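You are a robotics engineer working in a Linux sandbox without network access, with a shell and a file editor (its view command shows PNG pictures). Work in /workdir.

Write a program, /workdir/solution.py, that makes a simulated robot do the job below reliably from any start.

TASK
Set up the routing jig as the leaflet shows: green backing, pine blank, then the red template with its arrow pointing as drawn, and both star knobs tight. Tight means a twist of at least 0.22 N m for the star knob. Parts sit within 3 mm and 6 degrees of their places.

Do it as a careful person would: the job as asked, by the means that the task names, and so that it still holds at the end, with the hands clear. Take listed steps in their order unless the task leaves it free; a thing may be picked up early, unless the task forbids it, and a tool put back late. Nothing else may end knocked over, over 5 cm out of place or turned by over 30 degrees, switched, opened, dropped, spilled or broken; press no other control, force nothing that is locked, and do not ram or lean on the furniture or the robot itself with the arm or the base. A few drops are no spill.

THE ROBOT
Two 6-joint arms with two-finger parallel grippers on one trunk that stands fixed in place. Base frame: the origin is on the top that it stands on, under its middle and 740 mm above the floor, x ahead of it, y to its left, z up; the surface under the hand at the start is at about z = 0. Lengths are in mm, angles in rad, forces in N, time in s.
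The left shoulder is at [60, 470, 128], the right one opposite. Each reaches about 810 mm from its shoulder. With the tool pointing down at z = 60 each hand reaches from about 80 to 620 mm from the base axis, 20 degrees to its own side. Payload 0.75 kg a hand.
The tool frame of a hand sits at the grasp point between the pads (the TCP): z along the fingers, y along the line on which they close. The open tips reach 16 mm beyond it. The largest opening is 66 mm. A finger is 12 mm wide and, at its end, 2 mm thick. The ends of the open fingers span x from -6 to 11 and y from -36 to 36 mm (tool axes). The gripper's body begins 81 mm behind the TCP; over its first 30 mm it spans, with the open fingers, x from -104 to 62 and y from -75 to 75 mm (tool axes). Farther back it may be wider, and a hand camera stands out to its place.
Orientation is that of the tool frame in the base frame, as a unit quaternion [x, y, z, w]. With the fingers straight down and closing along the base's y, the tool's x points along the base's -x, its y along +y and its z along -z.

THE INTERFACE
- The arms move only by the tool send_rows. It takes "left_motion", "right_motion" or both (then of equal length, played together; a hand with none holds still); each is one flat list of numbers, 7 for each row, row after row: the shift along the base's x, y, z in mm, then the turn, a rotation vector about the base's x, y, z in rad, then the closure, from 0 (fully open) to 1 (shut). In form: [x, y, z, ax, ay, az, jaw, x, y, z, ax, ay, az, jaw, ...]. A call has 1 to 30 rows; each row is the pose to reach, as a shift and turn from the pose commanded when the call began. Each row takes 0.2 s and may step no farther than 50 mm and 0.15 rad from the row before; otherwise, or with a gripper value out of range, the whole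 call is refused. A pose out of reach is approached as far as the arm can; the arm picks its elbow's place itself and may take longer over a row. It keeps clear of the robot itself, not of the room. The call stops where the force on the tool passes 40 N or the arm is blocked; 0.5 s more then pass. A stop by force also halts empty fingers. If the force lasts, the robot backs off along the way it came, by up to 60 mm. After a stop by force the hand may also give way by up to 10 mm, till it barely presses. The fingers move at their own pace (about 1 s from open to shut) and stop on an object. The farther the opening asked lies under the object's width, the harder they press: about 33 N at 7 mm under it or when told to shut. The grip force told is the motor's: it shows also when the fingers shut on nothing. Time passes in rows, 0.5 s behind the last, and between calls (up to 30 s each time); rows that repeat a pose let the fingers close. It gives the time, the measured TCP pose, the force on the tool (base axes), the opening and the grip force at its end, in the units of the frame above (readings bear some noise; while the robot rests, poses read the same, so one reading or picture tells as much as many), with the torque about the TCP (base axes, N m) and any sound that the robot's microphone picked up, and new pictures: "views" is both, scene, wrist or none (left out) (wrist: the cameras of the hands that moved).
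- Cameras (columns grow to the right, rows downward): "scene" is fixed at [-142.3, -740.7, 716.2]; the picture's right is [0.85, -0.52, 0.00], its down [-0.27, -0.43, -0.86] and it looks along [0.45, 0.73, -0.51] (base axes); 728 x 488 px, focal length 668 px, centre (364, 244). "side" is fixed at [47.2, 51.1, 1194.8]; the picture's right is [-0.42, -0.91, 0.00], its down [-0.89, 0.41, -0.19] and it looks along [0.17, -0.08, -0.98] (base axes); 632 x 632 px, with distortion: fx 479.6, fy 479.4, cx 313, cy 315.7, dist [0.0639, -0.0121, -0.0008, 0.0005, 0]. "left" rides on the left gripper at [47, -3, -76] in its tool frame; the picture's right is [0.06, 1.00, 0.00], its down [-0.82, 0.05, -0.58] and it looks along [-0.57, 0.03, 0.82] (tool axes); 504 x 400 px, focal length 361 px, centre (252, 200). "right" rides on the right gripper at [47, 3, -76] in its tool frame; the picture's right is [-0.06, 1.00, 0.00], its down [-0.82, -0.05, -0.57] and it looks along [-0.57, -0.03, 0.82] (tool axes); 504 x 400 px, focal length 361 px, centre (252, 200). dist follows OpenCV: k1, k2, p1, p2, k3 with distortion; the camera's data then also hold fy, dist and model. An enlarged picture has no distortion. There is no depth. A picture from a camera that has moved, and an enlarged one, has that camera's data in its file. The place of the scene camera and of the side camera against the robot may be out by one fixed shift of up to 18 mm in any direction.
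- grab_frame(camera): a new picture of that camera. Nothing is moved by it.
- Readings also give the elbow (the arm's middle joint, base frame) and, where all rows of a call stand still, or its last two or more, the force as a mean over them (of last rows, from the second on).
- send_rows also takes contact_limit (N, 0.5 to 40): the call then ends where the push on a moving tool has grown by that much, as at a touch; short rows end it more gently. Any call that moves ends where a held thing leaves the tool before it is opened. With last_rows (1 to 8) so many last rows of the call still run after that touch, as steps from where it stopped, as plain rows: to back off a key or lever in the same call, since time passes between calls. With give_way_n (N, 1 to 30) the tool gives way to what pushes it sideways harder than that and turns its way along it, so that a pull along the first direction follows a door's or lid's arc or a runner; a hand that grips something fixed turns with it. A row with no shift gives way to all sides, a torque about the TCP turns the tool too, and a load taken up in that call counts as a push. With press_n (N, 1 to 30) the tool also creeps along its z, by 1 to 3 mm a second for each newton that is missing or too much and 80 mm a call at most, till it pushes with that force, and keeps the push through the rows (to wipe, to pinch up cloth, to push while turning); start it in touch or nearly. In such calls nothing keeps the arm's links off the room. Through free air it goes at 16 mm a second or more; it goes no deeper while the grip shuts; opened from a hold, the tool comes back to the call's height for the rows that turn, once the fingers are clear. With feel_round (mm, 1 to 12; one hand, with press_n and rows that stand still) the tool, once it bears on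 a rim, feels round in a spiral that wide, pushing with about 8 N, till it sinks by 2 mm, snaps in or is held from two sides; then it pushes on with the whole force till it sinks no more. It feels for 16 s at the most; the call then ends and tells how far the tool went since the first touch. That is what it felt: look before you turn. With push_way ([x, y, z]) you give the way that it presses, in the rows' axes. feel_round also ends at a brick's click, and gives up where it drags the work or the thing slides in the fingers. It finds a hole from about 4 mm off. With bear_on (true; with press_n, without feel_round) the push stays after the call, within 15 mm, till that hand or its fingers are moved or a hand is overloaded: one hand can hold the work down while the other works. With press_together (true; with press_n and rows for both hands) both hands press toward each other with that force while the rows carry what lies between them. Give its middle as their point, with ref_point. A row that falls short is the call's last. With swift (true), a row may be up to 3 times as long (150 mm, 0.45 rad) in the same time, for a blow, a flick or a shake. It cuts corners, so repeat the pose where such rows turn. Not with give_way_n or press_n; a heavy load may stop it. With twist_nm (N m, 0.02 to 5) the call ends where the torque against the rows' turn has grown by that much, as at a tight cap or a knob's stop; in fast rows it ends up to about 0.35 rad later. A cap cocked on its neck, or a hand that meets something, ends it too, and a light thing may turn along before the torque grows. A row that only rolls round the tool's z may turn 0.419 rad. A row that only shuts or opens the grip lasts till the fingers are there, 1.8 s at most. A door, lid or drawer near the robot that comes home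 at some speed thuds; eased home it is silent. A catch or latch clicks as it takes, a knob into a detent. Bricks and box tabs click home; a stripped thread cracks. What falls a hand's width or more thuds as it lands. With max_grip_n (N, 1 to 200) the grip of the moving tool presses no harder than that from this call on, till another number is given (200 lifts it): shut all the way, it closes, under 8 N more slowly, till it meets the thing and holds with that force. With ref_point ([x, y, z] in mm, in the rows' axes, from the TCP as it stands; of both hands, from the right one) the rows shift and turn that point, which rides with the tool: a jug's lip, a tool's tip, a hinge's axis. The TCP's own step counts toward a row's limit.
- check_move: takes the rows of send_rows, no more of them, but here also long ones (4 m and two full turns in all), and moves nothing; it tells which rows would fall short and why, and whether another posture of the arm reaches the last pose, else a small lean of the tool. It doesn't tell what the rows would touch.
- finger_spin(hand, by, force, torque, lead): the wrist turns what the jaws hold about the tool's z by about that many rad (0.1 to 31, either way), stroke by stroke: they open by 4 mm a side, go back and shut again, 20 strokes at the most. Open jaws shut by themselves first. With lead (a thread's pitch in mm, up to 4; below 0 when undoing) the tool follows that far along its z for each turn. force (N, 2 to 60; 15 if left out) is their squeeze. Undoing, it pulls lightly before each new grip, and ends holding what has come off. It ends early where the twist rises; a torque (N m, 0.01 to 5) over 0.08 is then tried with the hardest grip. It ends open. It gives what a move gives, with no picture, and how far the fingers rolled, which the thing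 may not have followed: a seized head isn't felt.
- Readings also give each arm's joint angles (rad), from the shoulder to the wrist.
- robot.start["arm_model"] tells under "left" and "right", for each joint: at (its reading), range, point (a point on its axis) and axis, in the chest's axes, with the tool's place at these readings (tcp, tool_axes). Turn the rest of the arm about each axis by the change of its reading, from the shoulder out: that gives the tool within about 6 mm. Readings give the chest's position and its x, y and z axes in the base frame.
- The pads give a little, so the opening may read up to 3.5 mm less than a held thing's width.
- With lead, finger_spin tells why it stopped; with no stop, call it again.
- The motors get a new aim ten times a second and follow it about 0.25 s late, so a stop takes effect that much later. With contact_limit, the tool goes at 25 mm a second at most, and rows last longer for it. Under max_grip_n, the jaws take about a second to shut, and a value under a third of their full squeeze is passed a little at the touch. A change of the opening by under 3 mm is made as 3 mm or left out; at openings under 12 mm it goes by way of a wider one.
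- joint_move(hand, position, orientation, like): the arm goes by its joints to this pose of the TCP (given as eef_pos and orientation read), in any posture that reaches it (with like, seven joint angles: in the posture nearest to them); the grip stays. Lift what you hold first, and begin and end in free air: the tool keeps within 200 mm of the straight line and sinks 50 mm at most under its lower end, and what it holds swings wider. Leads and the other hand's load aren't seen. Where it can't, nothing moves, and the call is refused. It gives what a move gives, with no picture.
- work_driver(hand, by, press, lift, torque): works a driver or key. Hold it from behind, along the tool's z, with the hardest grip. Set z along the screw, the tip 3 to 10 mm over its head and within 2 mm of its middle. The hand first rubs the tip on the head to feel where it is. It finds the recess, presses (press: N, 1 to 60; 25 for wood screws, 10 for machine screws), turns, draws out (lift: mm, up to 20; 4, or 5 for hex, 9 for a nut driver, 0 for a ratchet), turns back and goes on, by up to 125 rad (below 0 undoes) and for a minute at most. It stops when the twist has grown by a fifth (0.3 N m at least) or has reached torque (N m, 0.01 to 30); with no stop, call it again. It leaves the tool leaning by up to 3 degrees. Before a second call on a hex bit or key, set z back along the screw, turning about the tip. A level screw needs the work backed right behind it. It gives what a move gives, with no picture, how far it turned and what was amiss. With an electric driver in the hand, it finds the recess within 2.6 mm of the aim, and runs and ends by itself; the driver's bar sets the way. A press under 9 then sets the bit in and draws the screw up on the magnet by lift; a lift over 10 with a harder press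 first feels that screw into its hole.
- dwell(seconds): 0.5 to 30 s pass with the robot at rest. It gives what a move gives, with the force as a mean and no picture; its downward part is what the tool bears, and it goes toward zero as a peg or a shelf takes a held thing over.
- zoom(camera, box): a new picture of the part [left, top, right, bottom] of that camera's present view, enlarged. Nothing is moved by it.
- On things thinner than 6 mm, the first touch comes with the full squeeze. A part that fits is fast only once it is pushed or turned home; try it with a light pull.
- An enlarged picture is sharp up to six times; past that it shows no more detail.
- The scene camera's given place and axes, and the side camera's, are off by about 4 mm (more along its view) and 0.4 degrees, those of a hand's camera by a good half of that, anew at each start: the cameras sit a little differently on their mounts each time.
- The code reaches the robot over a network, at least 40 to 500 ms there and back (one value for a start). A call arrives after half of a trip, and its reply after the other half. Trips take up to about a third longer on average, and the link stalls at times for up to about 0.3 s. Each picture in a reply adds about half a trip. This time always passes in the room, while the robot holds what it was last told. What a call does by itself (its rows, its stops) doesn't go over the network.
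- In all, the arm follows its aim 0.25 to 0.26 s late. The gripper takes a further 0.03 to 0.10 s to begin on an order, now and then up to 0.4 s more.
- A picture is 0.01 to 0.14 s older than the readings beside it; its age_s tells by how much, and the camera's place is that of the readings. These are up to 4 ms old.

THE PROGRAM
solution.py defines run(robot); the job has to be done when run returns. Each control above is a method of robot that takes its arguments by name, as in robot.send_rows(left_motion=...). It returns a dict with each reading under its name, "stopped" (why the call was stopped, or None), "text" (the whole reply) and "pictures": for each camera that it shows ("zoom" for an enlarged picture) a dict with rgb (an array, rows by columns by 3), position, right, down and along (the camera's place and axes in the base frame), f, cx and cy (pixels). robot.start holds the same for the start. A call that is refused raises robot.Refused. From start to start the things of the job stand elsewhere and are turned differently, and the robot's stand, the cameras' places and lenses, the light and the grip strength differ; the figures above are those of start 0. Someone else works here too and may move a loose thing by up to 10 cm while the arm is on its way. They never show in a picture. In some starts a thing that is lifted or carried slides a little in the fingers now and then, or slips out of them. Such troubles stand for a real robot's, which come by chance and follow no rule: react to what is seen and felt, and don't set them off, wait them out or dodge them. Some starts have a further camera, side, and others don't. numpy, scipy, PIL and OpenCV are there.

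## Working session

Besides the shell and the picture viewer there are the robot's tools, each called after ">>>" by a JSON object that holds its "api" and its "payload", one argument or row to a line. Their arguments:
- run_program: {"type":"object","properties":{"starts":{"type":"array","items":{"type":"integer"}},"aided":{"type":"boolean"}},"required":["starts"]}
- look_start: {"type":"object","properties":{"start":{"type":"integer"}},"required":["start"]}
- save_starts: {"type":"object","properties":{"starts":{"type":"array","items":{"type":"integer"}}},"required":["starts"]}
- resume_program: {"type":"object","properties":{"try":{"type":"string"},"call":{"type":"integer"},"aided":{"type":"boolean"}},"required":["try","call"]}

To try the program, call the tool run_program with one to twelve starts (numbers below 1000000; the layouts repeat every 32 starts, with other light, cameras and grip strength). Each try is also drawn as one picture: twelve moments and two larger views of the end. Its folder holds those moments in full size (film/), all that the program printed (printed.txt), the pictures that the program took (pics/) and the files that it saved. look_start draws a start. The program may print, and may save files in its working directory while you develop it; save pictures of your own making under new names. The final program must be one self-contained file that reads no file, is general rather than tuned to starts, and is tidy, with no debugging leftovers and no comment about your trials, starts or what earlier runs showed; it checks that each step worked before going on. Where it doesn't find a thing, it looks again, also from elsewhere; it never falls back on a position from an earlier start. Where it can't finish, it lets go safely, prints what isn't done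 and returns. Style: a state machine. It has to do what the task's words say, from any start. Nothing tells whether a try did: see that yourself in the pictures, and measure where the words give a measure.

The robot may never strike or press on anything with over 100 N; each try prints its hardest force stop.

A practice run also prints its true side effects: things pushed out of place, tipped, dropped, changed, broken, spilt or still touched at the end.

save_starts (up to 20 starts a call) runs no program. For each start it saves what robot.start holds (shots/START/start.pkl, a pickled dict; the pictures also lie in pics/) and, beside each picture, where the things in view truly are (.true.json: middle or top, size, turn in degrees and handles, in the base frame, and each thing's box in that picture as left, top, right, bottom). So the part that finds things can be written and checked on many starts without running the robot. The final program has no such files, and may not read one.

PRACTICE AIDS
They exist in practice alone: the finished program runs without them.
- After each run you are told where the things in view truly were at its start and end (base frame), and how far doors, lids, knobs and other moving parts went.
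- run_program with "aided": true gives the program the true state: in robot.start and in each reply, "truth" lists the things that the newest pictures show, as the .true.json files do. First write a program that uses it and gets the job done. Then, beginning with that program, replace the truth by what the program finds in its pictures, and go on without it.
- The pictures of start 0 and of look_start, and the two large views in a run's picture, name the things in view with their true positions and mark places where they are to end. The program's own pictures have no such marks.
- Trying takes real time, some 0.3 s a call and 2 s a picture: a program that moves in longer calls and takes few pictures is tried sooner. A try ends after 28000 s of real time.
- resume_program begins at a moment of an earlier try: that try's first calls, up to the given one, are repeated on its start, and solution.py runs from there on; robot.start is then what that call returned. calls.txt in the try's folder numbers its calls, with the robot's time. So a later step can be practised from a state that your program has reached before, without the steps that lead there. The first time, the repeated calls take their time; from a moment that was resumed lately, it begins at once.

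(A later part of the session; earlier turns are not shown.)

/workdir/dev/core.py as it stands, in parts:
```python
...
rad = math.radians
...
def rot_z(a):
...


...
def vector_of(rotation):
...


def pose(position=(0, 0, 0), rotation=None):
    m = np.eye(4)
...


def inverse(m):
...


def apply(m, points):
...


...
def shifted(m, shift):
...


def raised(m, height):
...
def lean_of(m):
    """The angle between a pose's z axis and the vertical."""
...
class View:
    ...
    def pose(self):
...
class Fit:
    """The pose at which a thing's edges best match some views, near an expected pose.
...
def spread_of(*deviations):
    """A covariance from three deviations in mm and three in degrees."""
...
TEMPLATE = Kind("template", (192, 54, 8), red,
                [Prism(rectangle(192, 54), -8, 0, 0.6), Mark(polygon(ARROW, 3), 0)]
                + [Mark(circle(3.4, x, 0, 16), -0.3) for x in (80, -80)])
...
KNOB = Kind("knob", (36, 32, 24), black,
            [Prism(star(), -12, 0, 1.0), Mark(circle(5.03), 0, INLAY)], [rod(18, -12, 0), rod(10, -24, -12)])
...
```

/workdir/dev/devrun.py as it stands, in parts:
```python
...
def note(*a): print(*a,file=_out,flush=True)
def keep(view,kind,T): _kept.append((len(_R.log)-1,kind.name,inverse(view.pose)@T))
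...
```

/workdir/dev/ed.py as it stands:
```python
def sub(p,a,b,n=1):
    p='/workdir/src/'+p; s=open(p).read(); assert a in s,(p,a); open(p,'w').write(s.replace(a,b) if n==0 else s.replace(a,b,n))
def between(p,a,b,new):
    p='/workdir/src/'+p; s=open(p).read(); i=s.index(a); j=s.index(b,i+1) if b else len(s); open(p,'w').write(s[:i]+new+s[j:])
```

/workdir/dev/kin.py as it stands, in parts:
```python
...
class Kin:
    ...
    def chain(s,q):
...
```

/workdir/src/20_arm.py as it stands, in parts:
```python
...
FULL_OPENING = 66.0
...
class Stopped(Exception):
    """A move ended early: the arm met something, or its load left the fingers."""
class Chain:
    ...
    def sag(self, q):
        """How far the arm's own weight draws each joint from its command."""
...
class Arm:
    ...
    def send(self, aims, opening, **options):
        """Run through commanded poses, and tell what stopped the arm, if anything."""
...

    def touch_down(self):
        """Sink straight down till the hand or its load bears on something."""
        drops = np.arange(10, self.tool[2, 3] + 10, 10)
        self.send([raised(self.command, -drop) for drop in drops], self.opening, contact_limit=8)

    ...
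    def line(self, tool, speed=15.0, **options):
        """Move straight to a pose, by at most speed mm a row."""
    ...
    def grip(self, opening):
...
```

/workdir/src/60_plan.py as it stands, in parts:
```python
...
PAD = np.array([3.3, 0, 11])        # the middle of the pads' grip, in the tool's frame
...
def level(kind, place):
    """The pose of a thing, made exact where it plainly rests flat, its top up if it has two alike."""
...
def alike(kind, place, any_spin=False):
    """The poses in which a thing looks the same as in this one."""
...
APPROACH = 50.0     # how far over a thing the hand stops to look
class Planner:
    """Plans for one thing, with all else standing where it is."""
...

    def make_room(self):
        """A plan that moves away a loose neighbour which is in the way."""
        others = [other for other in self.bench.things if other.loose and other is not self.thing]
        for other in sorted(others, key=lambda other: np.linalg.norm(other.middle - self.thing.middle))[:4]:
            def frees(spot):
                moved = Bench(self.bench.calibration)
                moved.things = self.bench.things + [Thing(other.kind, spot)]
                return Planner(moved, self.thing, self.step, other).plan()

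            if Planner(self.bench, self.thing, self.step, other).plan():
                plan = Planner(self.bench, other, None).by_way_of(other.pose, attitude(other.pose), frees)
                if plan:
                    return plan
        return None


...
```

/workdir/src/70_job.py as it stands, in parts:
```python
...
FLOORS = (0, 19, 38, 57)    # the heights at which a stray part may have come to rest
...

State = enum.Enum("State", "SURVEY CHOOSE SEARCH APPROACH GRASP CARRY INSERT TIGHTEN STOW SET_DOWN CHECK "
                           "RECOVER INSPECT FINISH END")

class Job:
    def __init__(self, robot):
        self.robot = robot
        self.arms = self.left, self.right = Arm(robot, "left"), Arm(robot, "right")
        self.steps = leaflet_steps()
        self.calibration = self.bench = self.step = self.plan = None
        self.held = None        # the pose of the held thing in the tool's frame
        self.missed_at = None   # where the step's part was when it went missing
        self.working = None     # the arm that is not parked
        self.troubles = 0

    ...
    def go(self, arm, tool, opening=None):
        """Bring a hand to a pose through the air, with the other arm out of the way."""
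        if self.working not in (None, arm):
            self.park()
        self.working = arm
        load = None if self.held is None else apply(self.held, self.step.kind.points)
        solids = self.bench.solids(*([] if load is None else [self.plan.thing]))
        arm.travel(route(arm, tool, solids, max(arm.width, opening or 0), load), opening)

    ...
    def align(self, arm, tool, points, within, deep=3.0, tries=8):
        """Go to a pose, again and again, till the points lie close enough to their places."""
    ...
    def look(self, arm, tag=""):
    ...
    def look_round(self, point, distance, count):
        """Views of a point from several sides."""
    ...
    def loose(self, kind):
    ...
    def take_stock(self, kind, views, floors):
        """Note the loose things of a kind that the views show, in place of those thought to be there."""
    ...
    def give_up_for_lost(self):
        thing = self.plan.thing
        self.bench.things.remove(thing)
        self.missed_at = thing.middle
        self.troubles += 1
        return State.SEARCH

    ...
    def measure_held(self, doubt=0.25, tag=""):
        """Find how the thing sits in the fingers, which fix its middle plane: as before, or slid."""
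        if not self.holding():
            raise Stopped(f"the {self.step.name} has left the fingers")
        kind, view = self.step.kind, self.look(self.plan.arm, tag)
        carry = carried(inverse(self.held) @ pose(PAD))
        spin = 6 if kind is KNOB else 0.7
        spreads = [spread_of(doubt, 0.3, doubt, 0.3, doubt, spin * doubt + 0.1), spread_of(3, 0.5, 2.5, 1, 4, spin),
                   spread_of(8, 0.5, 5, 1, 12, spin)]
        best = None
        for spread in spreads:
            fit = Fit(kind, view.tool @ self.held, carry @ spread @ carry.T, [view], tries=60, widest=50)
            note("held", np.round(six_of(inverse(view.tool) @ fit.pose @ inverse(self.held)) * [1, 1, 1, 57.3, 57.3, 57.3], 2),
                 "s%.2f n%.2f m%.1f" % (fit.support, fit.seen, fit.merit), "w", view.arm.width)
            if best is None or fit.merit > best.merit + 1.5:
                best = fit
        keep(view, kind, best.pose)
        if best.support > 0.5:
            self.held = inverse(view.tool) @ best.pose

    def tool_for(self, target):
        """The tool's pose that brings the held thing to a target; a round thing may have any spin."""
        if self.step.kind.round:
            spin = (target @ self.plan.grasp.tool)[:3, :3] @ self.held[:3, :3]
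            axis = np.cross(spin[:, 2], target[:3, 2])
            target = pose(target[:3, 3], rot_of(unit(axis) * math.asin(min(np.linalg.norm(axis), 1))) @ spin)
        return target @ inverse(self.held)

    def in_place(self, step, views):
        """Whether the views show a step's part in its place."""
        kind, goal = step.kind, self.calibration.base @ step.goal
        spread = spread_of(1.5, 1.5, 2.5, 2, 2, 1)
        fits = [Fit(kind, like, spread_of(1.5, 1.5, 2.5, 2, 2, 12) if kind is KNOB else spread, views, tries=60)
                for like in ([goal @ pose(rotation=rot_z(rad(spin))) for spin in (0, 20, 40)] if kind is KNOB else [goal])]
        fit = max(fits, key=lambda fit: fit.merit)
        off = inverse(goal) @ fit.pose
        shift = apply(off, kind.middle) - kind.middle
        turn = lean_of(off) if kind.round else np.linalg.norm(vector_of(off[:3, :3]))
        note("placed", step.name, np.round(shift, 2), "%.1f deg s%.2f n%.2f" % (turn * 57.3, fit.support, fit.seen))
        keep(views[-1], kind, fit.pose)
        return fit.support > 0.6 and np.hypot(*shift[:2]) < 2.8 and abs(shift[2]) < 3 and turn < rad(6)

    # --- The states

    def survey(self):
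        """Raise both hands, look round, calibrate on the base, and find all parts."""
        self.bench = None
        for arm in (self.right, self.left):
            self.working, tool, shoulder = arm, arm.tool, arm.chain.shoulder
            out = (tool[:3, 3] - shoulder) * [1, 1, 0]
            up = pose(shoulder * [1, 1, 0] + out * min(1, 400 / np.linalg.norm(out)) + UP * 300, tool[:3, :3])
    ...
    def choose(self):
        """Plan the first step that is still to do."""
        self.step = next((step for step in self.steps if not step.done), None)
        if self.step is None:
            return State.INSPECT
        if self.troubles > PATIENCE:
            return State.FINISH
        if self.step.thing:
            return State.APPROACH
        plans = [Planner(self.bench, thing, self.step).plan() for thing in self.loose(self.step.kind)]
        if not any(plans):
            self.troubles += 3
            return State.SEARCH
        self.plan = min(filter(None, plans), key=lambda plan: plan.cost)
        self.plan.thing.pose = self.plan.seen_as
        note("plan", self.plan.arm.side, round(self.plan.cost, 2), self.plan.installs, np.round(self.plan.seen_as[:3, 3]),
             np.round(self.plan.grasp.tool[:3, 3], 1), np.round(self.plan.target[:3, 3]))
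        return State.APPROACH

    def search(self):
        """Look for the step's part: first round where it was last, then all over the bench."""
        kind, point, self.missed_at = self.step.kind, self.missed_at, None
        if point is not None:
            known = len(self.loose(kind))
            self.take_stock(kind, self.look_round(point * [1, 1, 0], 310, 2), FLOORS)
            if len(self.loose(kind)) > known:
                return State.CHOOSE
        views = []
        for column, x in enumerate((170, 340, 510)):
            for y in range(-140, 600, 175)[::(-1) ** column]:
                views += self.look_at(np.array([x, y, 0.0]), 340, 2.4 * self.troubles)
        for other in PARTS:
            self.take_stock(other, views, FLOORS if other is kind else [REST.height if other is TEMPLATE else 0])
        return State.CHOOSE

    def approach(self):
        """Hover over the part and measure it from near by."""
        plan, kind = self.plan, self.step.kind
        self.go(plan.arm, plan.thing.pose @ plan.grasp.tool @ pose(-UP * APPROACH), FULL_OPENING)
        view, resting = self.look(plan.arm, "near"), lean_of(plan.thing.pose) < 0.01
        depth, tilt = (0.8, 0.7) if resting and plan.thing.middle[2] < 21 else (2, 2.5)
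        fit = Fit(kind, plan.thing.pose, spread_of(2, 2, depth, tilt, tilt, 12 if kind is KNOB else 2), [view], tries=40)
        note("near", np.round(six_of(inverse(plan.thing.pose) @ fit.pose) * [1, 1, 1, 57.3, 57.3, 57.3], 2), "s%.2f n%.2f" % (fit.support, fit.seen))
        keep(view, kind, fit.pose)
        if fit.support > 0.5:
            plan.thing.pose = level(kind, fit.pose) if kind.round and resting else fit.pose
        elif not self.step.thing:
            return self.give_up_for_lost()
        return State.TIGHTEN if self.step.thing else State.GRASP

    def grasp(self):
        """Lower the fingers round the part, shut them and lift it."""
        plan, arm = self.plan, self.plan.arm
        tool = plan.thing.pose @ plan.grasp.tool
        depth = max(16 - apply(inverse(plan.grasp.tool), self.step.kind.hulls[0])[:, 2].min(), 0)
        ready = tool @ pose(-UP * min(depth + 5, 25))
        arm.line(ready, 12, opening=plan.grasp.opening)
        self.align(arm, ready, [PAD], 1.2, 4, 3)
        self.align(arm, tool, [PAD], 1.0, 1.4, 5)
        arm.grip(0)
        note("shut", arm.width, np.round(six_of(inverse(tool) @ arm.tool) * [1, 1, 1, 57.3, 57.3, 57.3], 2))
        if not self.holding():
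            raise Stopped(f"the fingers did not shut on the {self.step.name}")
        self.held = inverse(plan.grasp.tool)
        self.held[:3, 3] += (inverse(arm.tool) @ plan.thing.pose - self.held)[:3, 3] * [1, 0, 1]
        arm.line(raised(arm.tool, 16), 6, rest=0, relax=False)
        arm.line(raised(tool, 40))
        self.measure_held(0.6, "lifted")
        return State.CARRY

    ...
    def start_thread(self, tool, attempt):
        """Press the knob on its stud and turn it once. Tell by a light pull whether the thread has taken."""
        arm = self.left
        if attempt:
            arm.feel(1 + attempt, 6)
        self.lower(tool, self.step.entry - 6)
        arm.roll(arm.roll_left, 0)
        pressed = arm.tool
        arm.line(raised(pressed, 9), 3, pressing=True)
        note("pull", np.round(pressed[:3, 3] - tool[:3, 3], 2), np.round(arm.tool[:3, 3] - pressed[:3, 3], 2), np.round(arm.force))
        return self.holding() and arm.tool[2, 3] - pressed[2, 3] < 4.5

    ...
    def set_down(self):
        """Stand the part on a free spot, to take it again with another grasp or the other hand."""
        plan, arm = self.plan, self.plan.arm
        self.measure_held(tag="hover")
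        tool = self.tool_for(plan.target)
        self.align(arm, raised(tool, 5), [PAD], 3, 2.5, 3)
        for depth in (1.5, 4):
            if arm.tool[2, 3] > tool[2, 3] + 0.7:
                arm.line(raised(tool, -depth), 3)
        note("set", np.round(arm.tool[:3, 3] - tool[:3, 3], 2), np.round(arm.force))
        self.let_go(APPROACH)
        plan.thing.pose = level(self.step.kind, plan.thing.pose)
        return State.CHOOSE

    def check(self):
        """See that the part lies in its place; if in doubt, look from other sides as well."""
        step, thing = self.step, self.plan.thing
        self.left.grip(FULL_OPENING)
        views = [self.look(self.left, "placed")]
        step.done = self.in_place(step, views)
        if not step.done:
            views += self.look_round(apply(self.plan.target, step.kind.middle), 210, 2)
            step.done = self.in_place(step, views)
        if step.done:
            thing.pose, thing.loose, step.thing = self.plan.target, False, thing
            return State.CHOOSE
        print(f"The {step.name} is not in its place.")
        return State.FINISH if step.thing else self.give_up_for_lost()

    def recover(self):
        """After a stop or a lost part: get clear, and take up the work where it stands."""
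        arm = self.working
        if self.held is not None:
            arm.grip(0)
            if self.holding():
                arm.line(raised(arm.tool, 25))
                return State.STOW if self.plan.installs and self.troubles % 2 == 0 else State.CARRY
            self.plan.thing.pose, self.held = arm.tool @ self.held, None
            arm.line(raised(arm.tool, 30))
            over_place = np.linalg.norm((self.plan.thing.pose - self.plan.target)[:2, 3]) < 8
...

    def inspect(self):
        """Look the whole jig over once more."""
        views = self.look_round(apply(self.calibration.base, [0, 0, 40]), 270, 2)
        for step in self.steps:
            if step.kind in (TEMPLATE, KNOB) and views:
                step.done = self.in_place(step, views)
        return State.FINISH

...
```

```bash
cd /workdir/dev && python3 - <<'E'
from ed import *
J='70_job.py'
sub(J,'"SURVEY CHOOSE SEARCH APPROACH GRASP CARRY INSERT TIGHTEN STOW SET_DOWN CHECK "\n                           "RECOVER','"SURVEY CHOOSE SEARCH APPROACH DRAG GRASP CARRY INSERT TIGHTEN STOW SET_DOWN "\n                           "CHECK RECOVER')
sub(J,'''        self.missed_at = None   # where the step's part was when it went missing''','''        self.missing = None     # a thing that is not where it was thought to be''')
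sub(J,'apply(self.held, self.step.kind.points)','apply(self.held, self.plan.thing.kind.points)')
sub(J,'''        thing = self.plan.thing
        self.bench.things.remove(thing)
        self.missed_at = thing.middle
        self.troubles += 1
        return State.SEARCH''','''        self.missing = self.plan.thing
        self.bench.things.remove(self.missing)
        self.troubles += 1
        return State.SEARCH''')
sub(J,'''            raise Stopped(f"the {self.step.name} has left the fingers")
        kind, view = self.step.kind, self.look(self.plan.arm, tag)''','''            raise Stopped(f"the {self.plan.thing.kind.name} has left the fingers")
        kind, view = self.plan.thing.kind, self.look(self.plan.arm, tag)''')
sub(J,'spread_of(8, 0.5, 5, 1, 12, spin)]','spread_of(8, 0.7, 5, 4, 12, spin)]')
sub(J,'''        if self.step.kind.round:
            spin =''','''        if self.plan.thing.kind.round:
            spin =''')
between(J,'    def in_place(self','    # --- The states','''    def in_place(self, step, views, slack=0.0):
        """Whether the views show a step's part in its place."""
        kind, goal = step.kind, self.calibration.base @ step.goal
        spins = (0, 20, 40) if kind is KNOB else (0,)
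        fit = max((Fit(kind, goal @ pose(rotation=rot_z(rad(spin))), spread_of(1.5, 1.5, 2.5, 2, 2, 4 * len(spins) - 3),
                       views, tries=60) for spin in spins), key=lambda fit: fit.merit)
        note("placed", step.name, np.round(apply(inverse(goal) @ fit.pose, kind.middle) - kind.middle, 2), "%.1f deg s%.2f n%.2f" % (lean_of(inverse(goal) @ fit.pose) * 57.3, fit.support, fit.seen))
        keep(views[-1], kind, fit.pose)
        return fit.support > 0.55 - slack / 20 and self.at_goal(step, fit.pose, slack)

    def at_goal(self, step, place, slack=0.0):
        kind, back = step.kind, inverse(self.calibration.base @ step.goal)
        shift = apply(back @ place, kind.middle) - kind.middle
        turn = lean_of(place) if kind.round else min(np.linalg.norm(vector_of((back @ like)[:3, :3]))
                                                     for like in alike(kind, place))
        return np.hypot(*shift[:2]) < 2.8 + slack / 2 and abs(shift[2]) < 3 + slack and turn < rad(6 + slack)

    def tick_off(self, thing):
        thing.pose, thing.loose = self.calibration.base @ self.step.goal, False
        self.step.thing, self.step.done = thing, True
        return State.CHOOSE

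''')
between(J,'        plans = [Planner(self.bench, thing, self.step).plan()','        self.plan = min(filter','''        things = self.loose(self.step.kind)
        for thing in things:
            if self.step.kind is not KNOB and self.at_goal(self.step, thing.pose):
                return self.tick_off(thing)
        planners = [Planner(self.bench, thing, self.step) for thing in things]
        plans = [planner.plan() for planner in planners]
        if not any(plans):
            plans = [planner.make_room() for planner in planners]
        if not any(plans):
            self.troubles += 3
            return State.SEARCH
''')
between(J,'''        """Look for the step's part: first''','        views = []\n        for column','''        """Look for a part: first round where it was last, then all over the bench."""
        missing, self.missing = self.missing, None
        kind = missing.kind if missing else self.step.kind
        if missing:
            known = len(self.loose(kind))
            self.take_stock(kind, self.look_round(missing.middle * [1, 1, 0], 310, 2), FLOORS)
            if len(self.loose(kind)) > known:
                return State.CHOOSE
''')
sub(J,'''        plan, kind = self.plan, self.step.kind
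        self.go(plan.arm, plan.thing.pose @ plan.grasp.tool @''','''        plan, kind = self.plan, self.plan.thing.kind
        self.go(plan.arm, plan.thing.pose @ plan.grasp.entry @''')
sub(J,'''        return State.TIGHTEN if self.step.thing else State.GRASP
''','''        return State.TIGHTEN if self.step.thing else State.DRAG if plan.drags else State.GRASP

    def drag(self):
        """Press the fingertips on the part and draw it to where it can be taken."""
        plan, arm = self.plan, self.plan.arm
        tool, shift = plan.thing.pose @ plan.grasp.tool, (plan.target - plan.seen_as)[:3, 3]
        arm.line(raised(tool, 5), 12, opening=plan.grasp.opening)
        self.align(arm, raised(tool, 1), [PAD], 2, 1.5, 3)
        before = arm.tool
        arm.wipe(shift, 5)
        moved = (arm.tool - before)[:3, 3] * [1, 1, 0]
        note("dragged", shift, moved, arm.force)
        arm.line(raised(arm.tool, APPROACH), 12)
        plan.thing.pose = shifted(plan.thing.pose, moved)
        return self.give_up_for_lost()
''')
sub(J,'''        tool = plan.thing.pose @ plan.grasp.tool
        depth = max(16 - apply(inverse(plan.grasp.tool), self.step.kind.hulls[0])''','''        tool = plan.thing.pose @ plan.grasp.entry
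        depth = max(16 - apply(inverse(plan.grasp.entry), plan.thing.kind.hulls[0])''')
sub(J,'did not shut on the {self.step.name}','did not shut on the {plan.thing.kind.name}')
sub(J,'''        self.held = inverse(plan.grasp.tool)
        self.held[:3, 3] += (inverse(arm.tool) @ plan.thing.pose - self.held)[:3, 3] * [1, 0, 1]
''','''        self.held = pose((inverse(arm.tool) @ tool)[:3, 3] * [1, 0, 1]) @ inverse(plan.grasp.tool)
''')
sub(J,'''        arm.line(raised(pressed, 9), 3, pressing=True)''','''        arm.line(raised(pressed, 8), 3, pressing=True)''')
sub(J,'pressed[2, 3] < 4.5','pressed[2, 3] < 3.5')
sub(J,'if arm.tool[2, 3] > tool[2, 3] + 0.7:','if arm.tool[2, 3] > tool[2, 3] + 0.7 and arm.force[2] < 5:')
sub(J,'plan.thing.pose = level(self.step.kind, plan.thing.pose)','plan.thing.pose = level(plan.thing.kind, plan.thing.pose)')
between(J,'        step, thing = self.step, self.plan.thing\n        self.left.grip','    def recover(','''        step, slack = self.step, 2.5 * (self.step.kind is KNOB)
        self.left.grip(FULL_OPENING)
        views = [self.look(self.left, "placed")]
        if self.in_place(step, views, slack):
            return self.tick_off(self.plan.thing)
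        views += self.look_round(apply(self.plan.target, step.kind.middle), 190, 2)
        if self.in_place(step, views, slack):
            return self.tick_off(self.plan.thing)
        print(f"The {step.name} is not in its place.")
        return State.FINISH if step.thing else self.give_up_for_lost()

''')
sub(J,'''        views = self.look_round(apply(self.calibration.base, [0, 0, 40]), 270, 2)
        for step in self.steps:
            if step.kind in (TEMPLATE, KNOB) and views:
                step.done = self.in_place(step, views)
''','''        views = self.look_round(apply(self.calibration.base, [0, 0, 40]), 270, 2)
        for step in self.steps:
            if step.kind in (TEMPLATE, KNOB) and views:
                step.done = self.in_place(step, views, 4)
''')
sub('20_arm.py','''    def touch_down(self):''','''    def wipe(self, shift, force):
        """Press down on what is under the fingertips, and keep pressing along a shift."""
        count = math.ceil(np.linalg.norm(shift) / 5)
        steps = np.r_[0, 0, 0, np.arange(1, count + 1) / count, 1]
        stop = self.send([shifted(self.command, shift * t) for t in steps], self.opening, press_n=force, push_way=[0, 0, -1])
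        note("wipe", stop, self.reply["text"][-300:])
        self.wind = self.chain.sag(self.q)

    def touch_down(self):''')
sub('60_plan.py','''    def make_room(self):
        """A plan that moves away a loose neighbour which is in the way."""
''','''    def make_room(self):
        """A plan that moves away a loose neighbour which is in the way, or None."""
''')
E
cd .. && python3 dev/build.py dev/logger.py dev/devrun.py; cd dev; (timeout 570 python3 plantest.py $(seq 0 15) > ../tmp/pa.txt &  timeout 570 python3 plantest.py $(seq 16 31) > ../tmp/pb.txt; wait); cat ../tmp/pa.txt ../tmp/pb.txt
```

```text
0 fen:L0.2 peg:L0.1 peg:L0.0 bac:L1.1 bla:L2.0 tem:L1.1 col:L1.0 col:L1.0 kno:L0.0 kno:L0.0 2s
1 fen:L0.3 peg:L0.6 peg:L1.1 bac:L1.0 bla:RL0.8 tem:L1.1 col:L1.0 col:L1.1 kno:LL0.0 kno:LL0.0 3s
2 fen:L1.5 peg:L0.1 peg:L1.3 bac:L0.8 bla:RL0.9 tem:L1.1 col:L1.9 col:L2.7 kno:L0.3 kno:RL0.0 4s
3 fen:L0.2 peg:L0.1 peg:L0.3 bac:L1.0 bla:L2.2 tem:L1.1 col:L1.0 col:L3.7 kno:L0.0 kno:L0.3 1s
4 fen:L1.5 peg:L0.1 peg:L0.0 bac:L0.9 bla:RL0.8 tem:L1.1 col:L1.0 col:L1.0 kno:L0.0 kno:L0.1 2s
5 fen:L0.1 peg:L0.2 peg:L1.8 bac:LL1.8 bla:RL0.9 tem:L1.1 col:L1.0 col:L2.7 kno:L0.0 kno:LL0.0 3s
6 fen:L0.2 peg:L0.1 peg:L0.7 bac:L0.9 bla:L1.1 tem:L1.1 col:L1.0 col:L1.9 kno:L0.1 kno:LL0.0 2s
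7 fen:L0.2 peg:L1.2 peg:LLL0.0 bac:L0.9 bla:RL0.9 tem:L1.1 col:L1.9 col:L3.5 kno:L0.0 kno:L0.2 6s
8 fen:L0.2 peg:L0.1 peg:L0.4 bac:L2.7 bla:RL0.8 tem:L1.1 col:L1.1 col:L1.1 kno:L0.0 kno:L0.4 3s
9 fen:L0.8 peg:L0.1 peg:RL0.0 bac:L0.9 bla:RL0.8 tem:L1.1 col:L1.0 col:L1.0 kno:L0.1 kno:LL0.0 4s
10 fen:L1.0 peg:L0.1 peg:L0.1 bac:L0.8 bla:RL0.9 tem:L1.1 col:L1.0 col:L1.0 kno:L0.0 kno:L0.0 2s
11 fen:L0.2 peg:L0.1 peg:L0.0 bac:L1.6 bla:RL0.9 tem:L1.1 col:L1.9 col:L1.9 kno:L0.0 kno:L0.0 3s
12 fen:LrL0.1 peg:L0.1 peg:L0.0 bac:L1.4 bla:RL0.8 tem:L1.1 col:L1.0 col:L1.9 kno:L0.2 kno:L1.0 4s
13 fen:RrL0.1 peg:L0.1 peg:L1.2 bac:L1.0 bla:RL0.8 tem:L1.1 col:L1.0 col:L1.0 kno:L0.0 kno:L0.0 3s
14 fen:RdLLL1.1 peg:L0.8 peg:LLL0.0 bac:LdL2.0 bla:RrL0.9 tem:L1.1 col:L1.0 col:L1.9 kno:L0.0 kno:L0.4 14s
15 fen:L0.4 peg:L0.1 peg:L0.1 bac:L0.8 bla:RL0.8 tem:L1.1 col:L1.0 col:L2.8 kno:L0.0 kno:L0.0 3s
16 fen:L1.2 peg:L0.1 peg:L1.3 bac:L1.1 bla:RL0.8 tem:L1.1 col:L1.9 col:L2.8 kno:L0.0 kno:L0.1 2s
17 fen:L2.6 peg:L0.1 peg:L0.2 bac:L0.8 bla:RL0.8 tem:L1.1 col:L1.0 col:L1.0 kno:L0.1 kno:L0.2 2s
18 fen:L0.2 peg:L0.2 peg:L1.1 bac:L1.1 bla:RL0.9 tem:L1.1 col:L1.0 col:L1.8 kno:L0.0 kno:LL0.0 2s
19 fen:L0.2 peg:L0.1 peg:L1.2 bac:LL1.8 bla:RL0.8 tem:L1.1 col:L1.2 col:L1.5 kno:L0.4 kno:LL0.0 4s
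20 fen:L1.4 peg:L0.1 peg:L0.7 bac:L0.8 bla:RL0.8 tem:L1.1 col:L1.1 col:L1.8 kno:L0.0 kno:L0.2 4s
21 fen:L0.2 peg:L1.2 peg:L1.8 bac:L1.2 bla:RL0.8 tem:L1.1 col:L1.1 col:L1.8 kno:L0.0 kno:L0.5 3s
22 fen:L2.3 peg:L0.1 peg:L0.1 bac:L0.9 bla:RL0.9 tem:L1.1 col:L1.0 col:L1.0 kno:L0.0 kno:L0.0 3s
23 fen:L0.3 peg:L0.1 peg:L0.0 bac:L0.9 bla:RL0.9 tem:L1.1 col:L1.0 col:L1.0 kno:L0.1 kno:L0.8 2s
24 fen:L0.1 peg:L0.3 peg:L0.7 bac:L4.1 bla:RL0.8 tem:L1.1 col:L1.0 col:L1.1 kno:L0.0 kno:LL0.0 3s
25 fen:RL0.1 peg:L0.1 peg:L0.5 bac:L1.0 bla:RL0.8 tem:L1.1 col:L1.1 col:L1.8 kno:L0.1 kno:LL0.0 4s
26 fen:L0.2 peg:L0.1 peg:L0.0 bac:L1.0 bla:RL0.8 tem:L1.1 col:L1.0 col:L1.0 kno:LL0.0 kno:LL0.2 4s
27 fen:L1.6 peg:L0.4 peg:L0.5 bac:L0.9 bla:RL0.8 tem:L1.1 col:L1.1 col:L1.1 kno:L0.0 kno:LL0.0 5s
28 fen:L0.4 peg:L0.1 peg:L0.5 bac:L1.1 bla:RL0.9 tem:L1.1 col:L1.1 col:L1.2 kno:LL0.0 kno:LL0.0 4s
29 fen:L1.1 peg:L0.1 peg:L0.0 bac:L1.1 bla:L0.9 tem:L1.1 col:L1.0 col:L1.1 kno:L0.0 kno:L0.0 2s
30 fen:L0.2 peg:L0.1 peg:L0.2 bac:L1.0 bla:RL0.9 tem:L1.1 col:L1.0 col:L1.1 kno:L0.2 kno:LL0.0 3s
31 fen:L1.1 peg:L0.1 peg:L1.7 bac:LrL1.8 bla:RL0.8 tem:L1.1 col:L1.0 col:L2.3 kno:L0.0 kno:L0.1 4s
```

```bash
cd /workdir; ls; ls runs | tail -5; wc -l src/*.py dev/*.py solution.py
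```

```text
dev
out.txt
pics
runs
shots
solution.py
src
start0
tmp
014_start0
015_start0
016_start0
017_start0
018_start1
    97 src/10_geom.py
   272 src/20_arm.py
   271 src/30_view.py
   151 src/40_things.py
   137 src/50_find.py
   110 src/55_detect.py
   382 src/60_plan.py
   521 src/70_job.py
    31 dev/an1.py
     9 dev/an10.py
    12 dev/an11.py
    15 dev/an12.py
    13 dev/an13.py
    11 dev/an14.py
    14 dev/an2.py
    19 dev/an20.py
    27 dev/an21.py
    13 dev/an22.py
    22 dev/an23.py
    13 dev/an24.py
    16 dev/an25.py
    28 dev/an3.py
    15 dev/an30.py
    13 dev/an31.py
    14 dev/an32.py
     8 dev/an33.py
     9 dev/an4.py
    22 dev/an5.py
     8 dev/an6.py
    12 dev/an7.py
    62 dev/an8.py
    27 dev/an9.py
    11 dev/bases.py
     6 dev/build.py
  1941 dev/core.py
    21 dev/cover.py
    14 dev/crop.py
    40 dev/devrun.py
     4 dev/ed.py
    32 dev/ef.py
    36 dev/exp2.py
    18 dev/exp3.py
    23 dev/exp4.py
    14 dev/exp5.py
    21 dev/exp6.py
    24 dev/exp7.py
    25 dev/exp8.py
    39 dev/exp9.py
    62 dev/fitbase.py
    30 dev/kin.py
    76 dev/lib.py
    12 dev/logger.py
    15 dev/maps.py
    10 dev/moves.py
    33 dev/plantest.py
    10 dev/refit.py
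    26 dev/show.py
     4 dev/state016.py
    15 dev/tools_montage.py
  1995 solution.py
  6931 total
```

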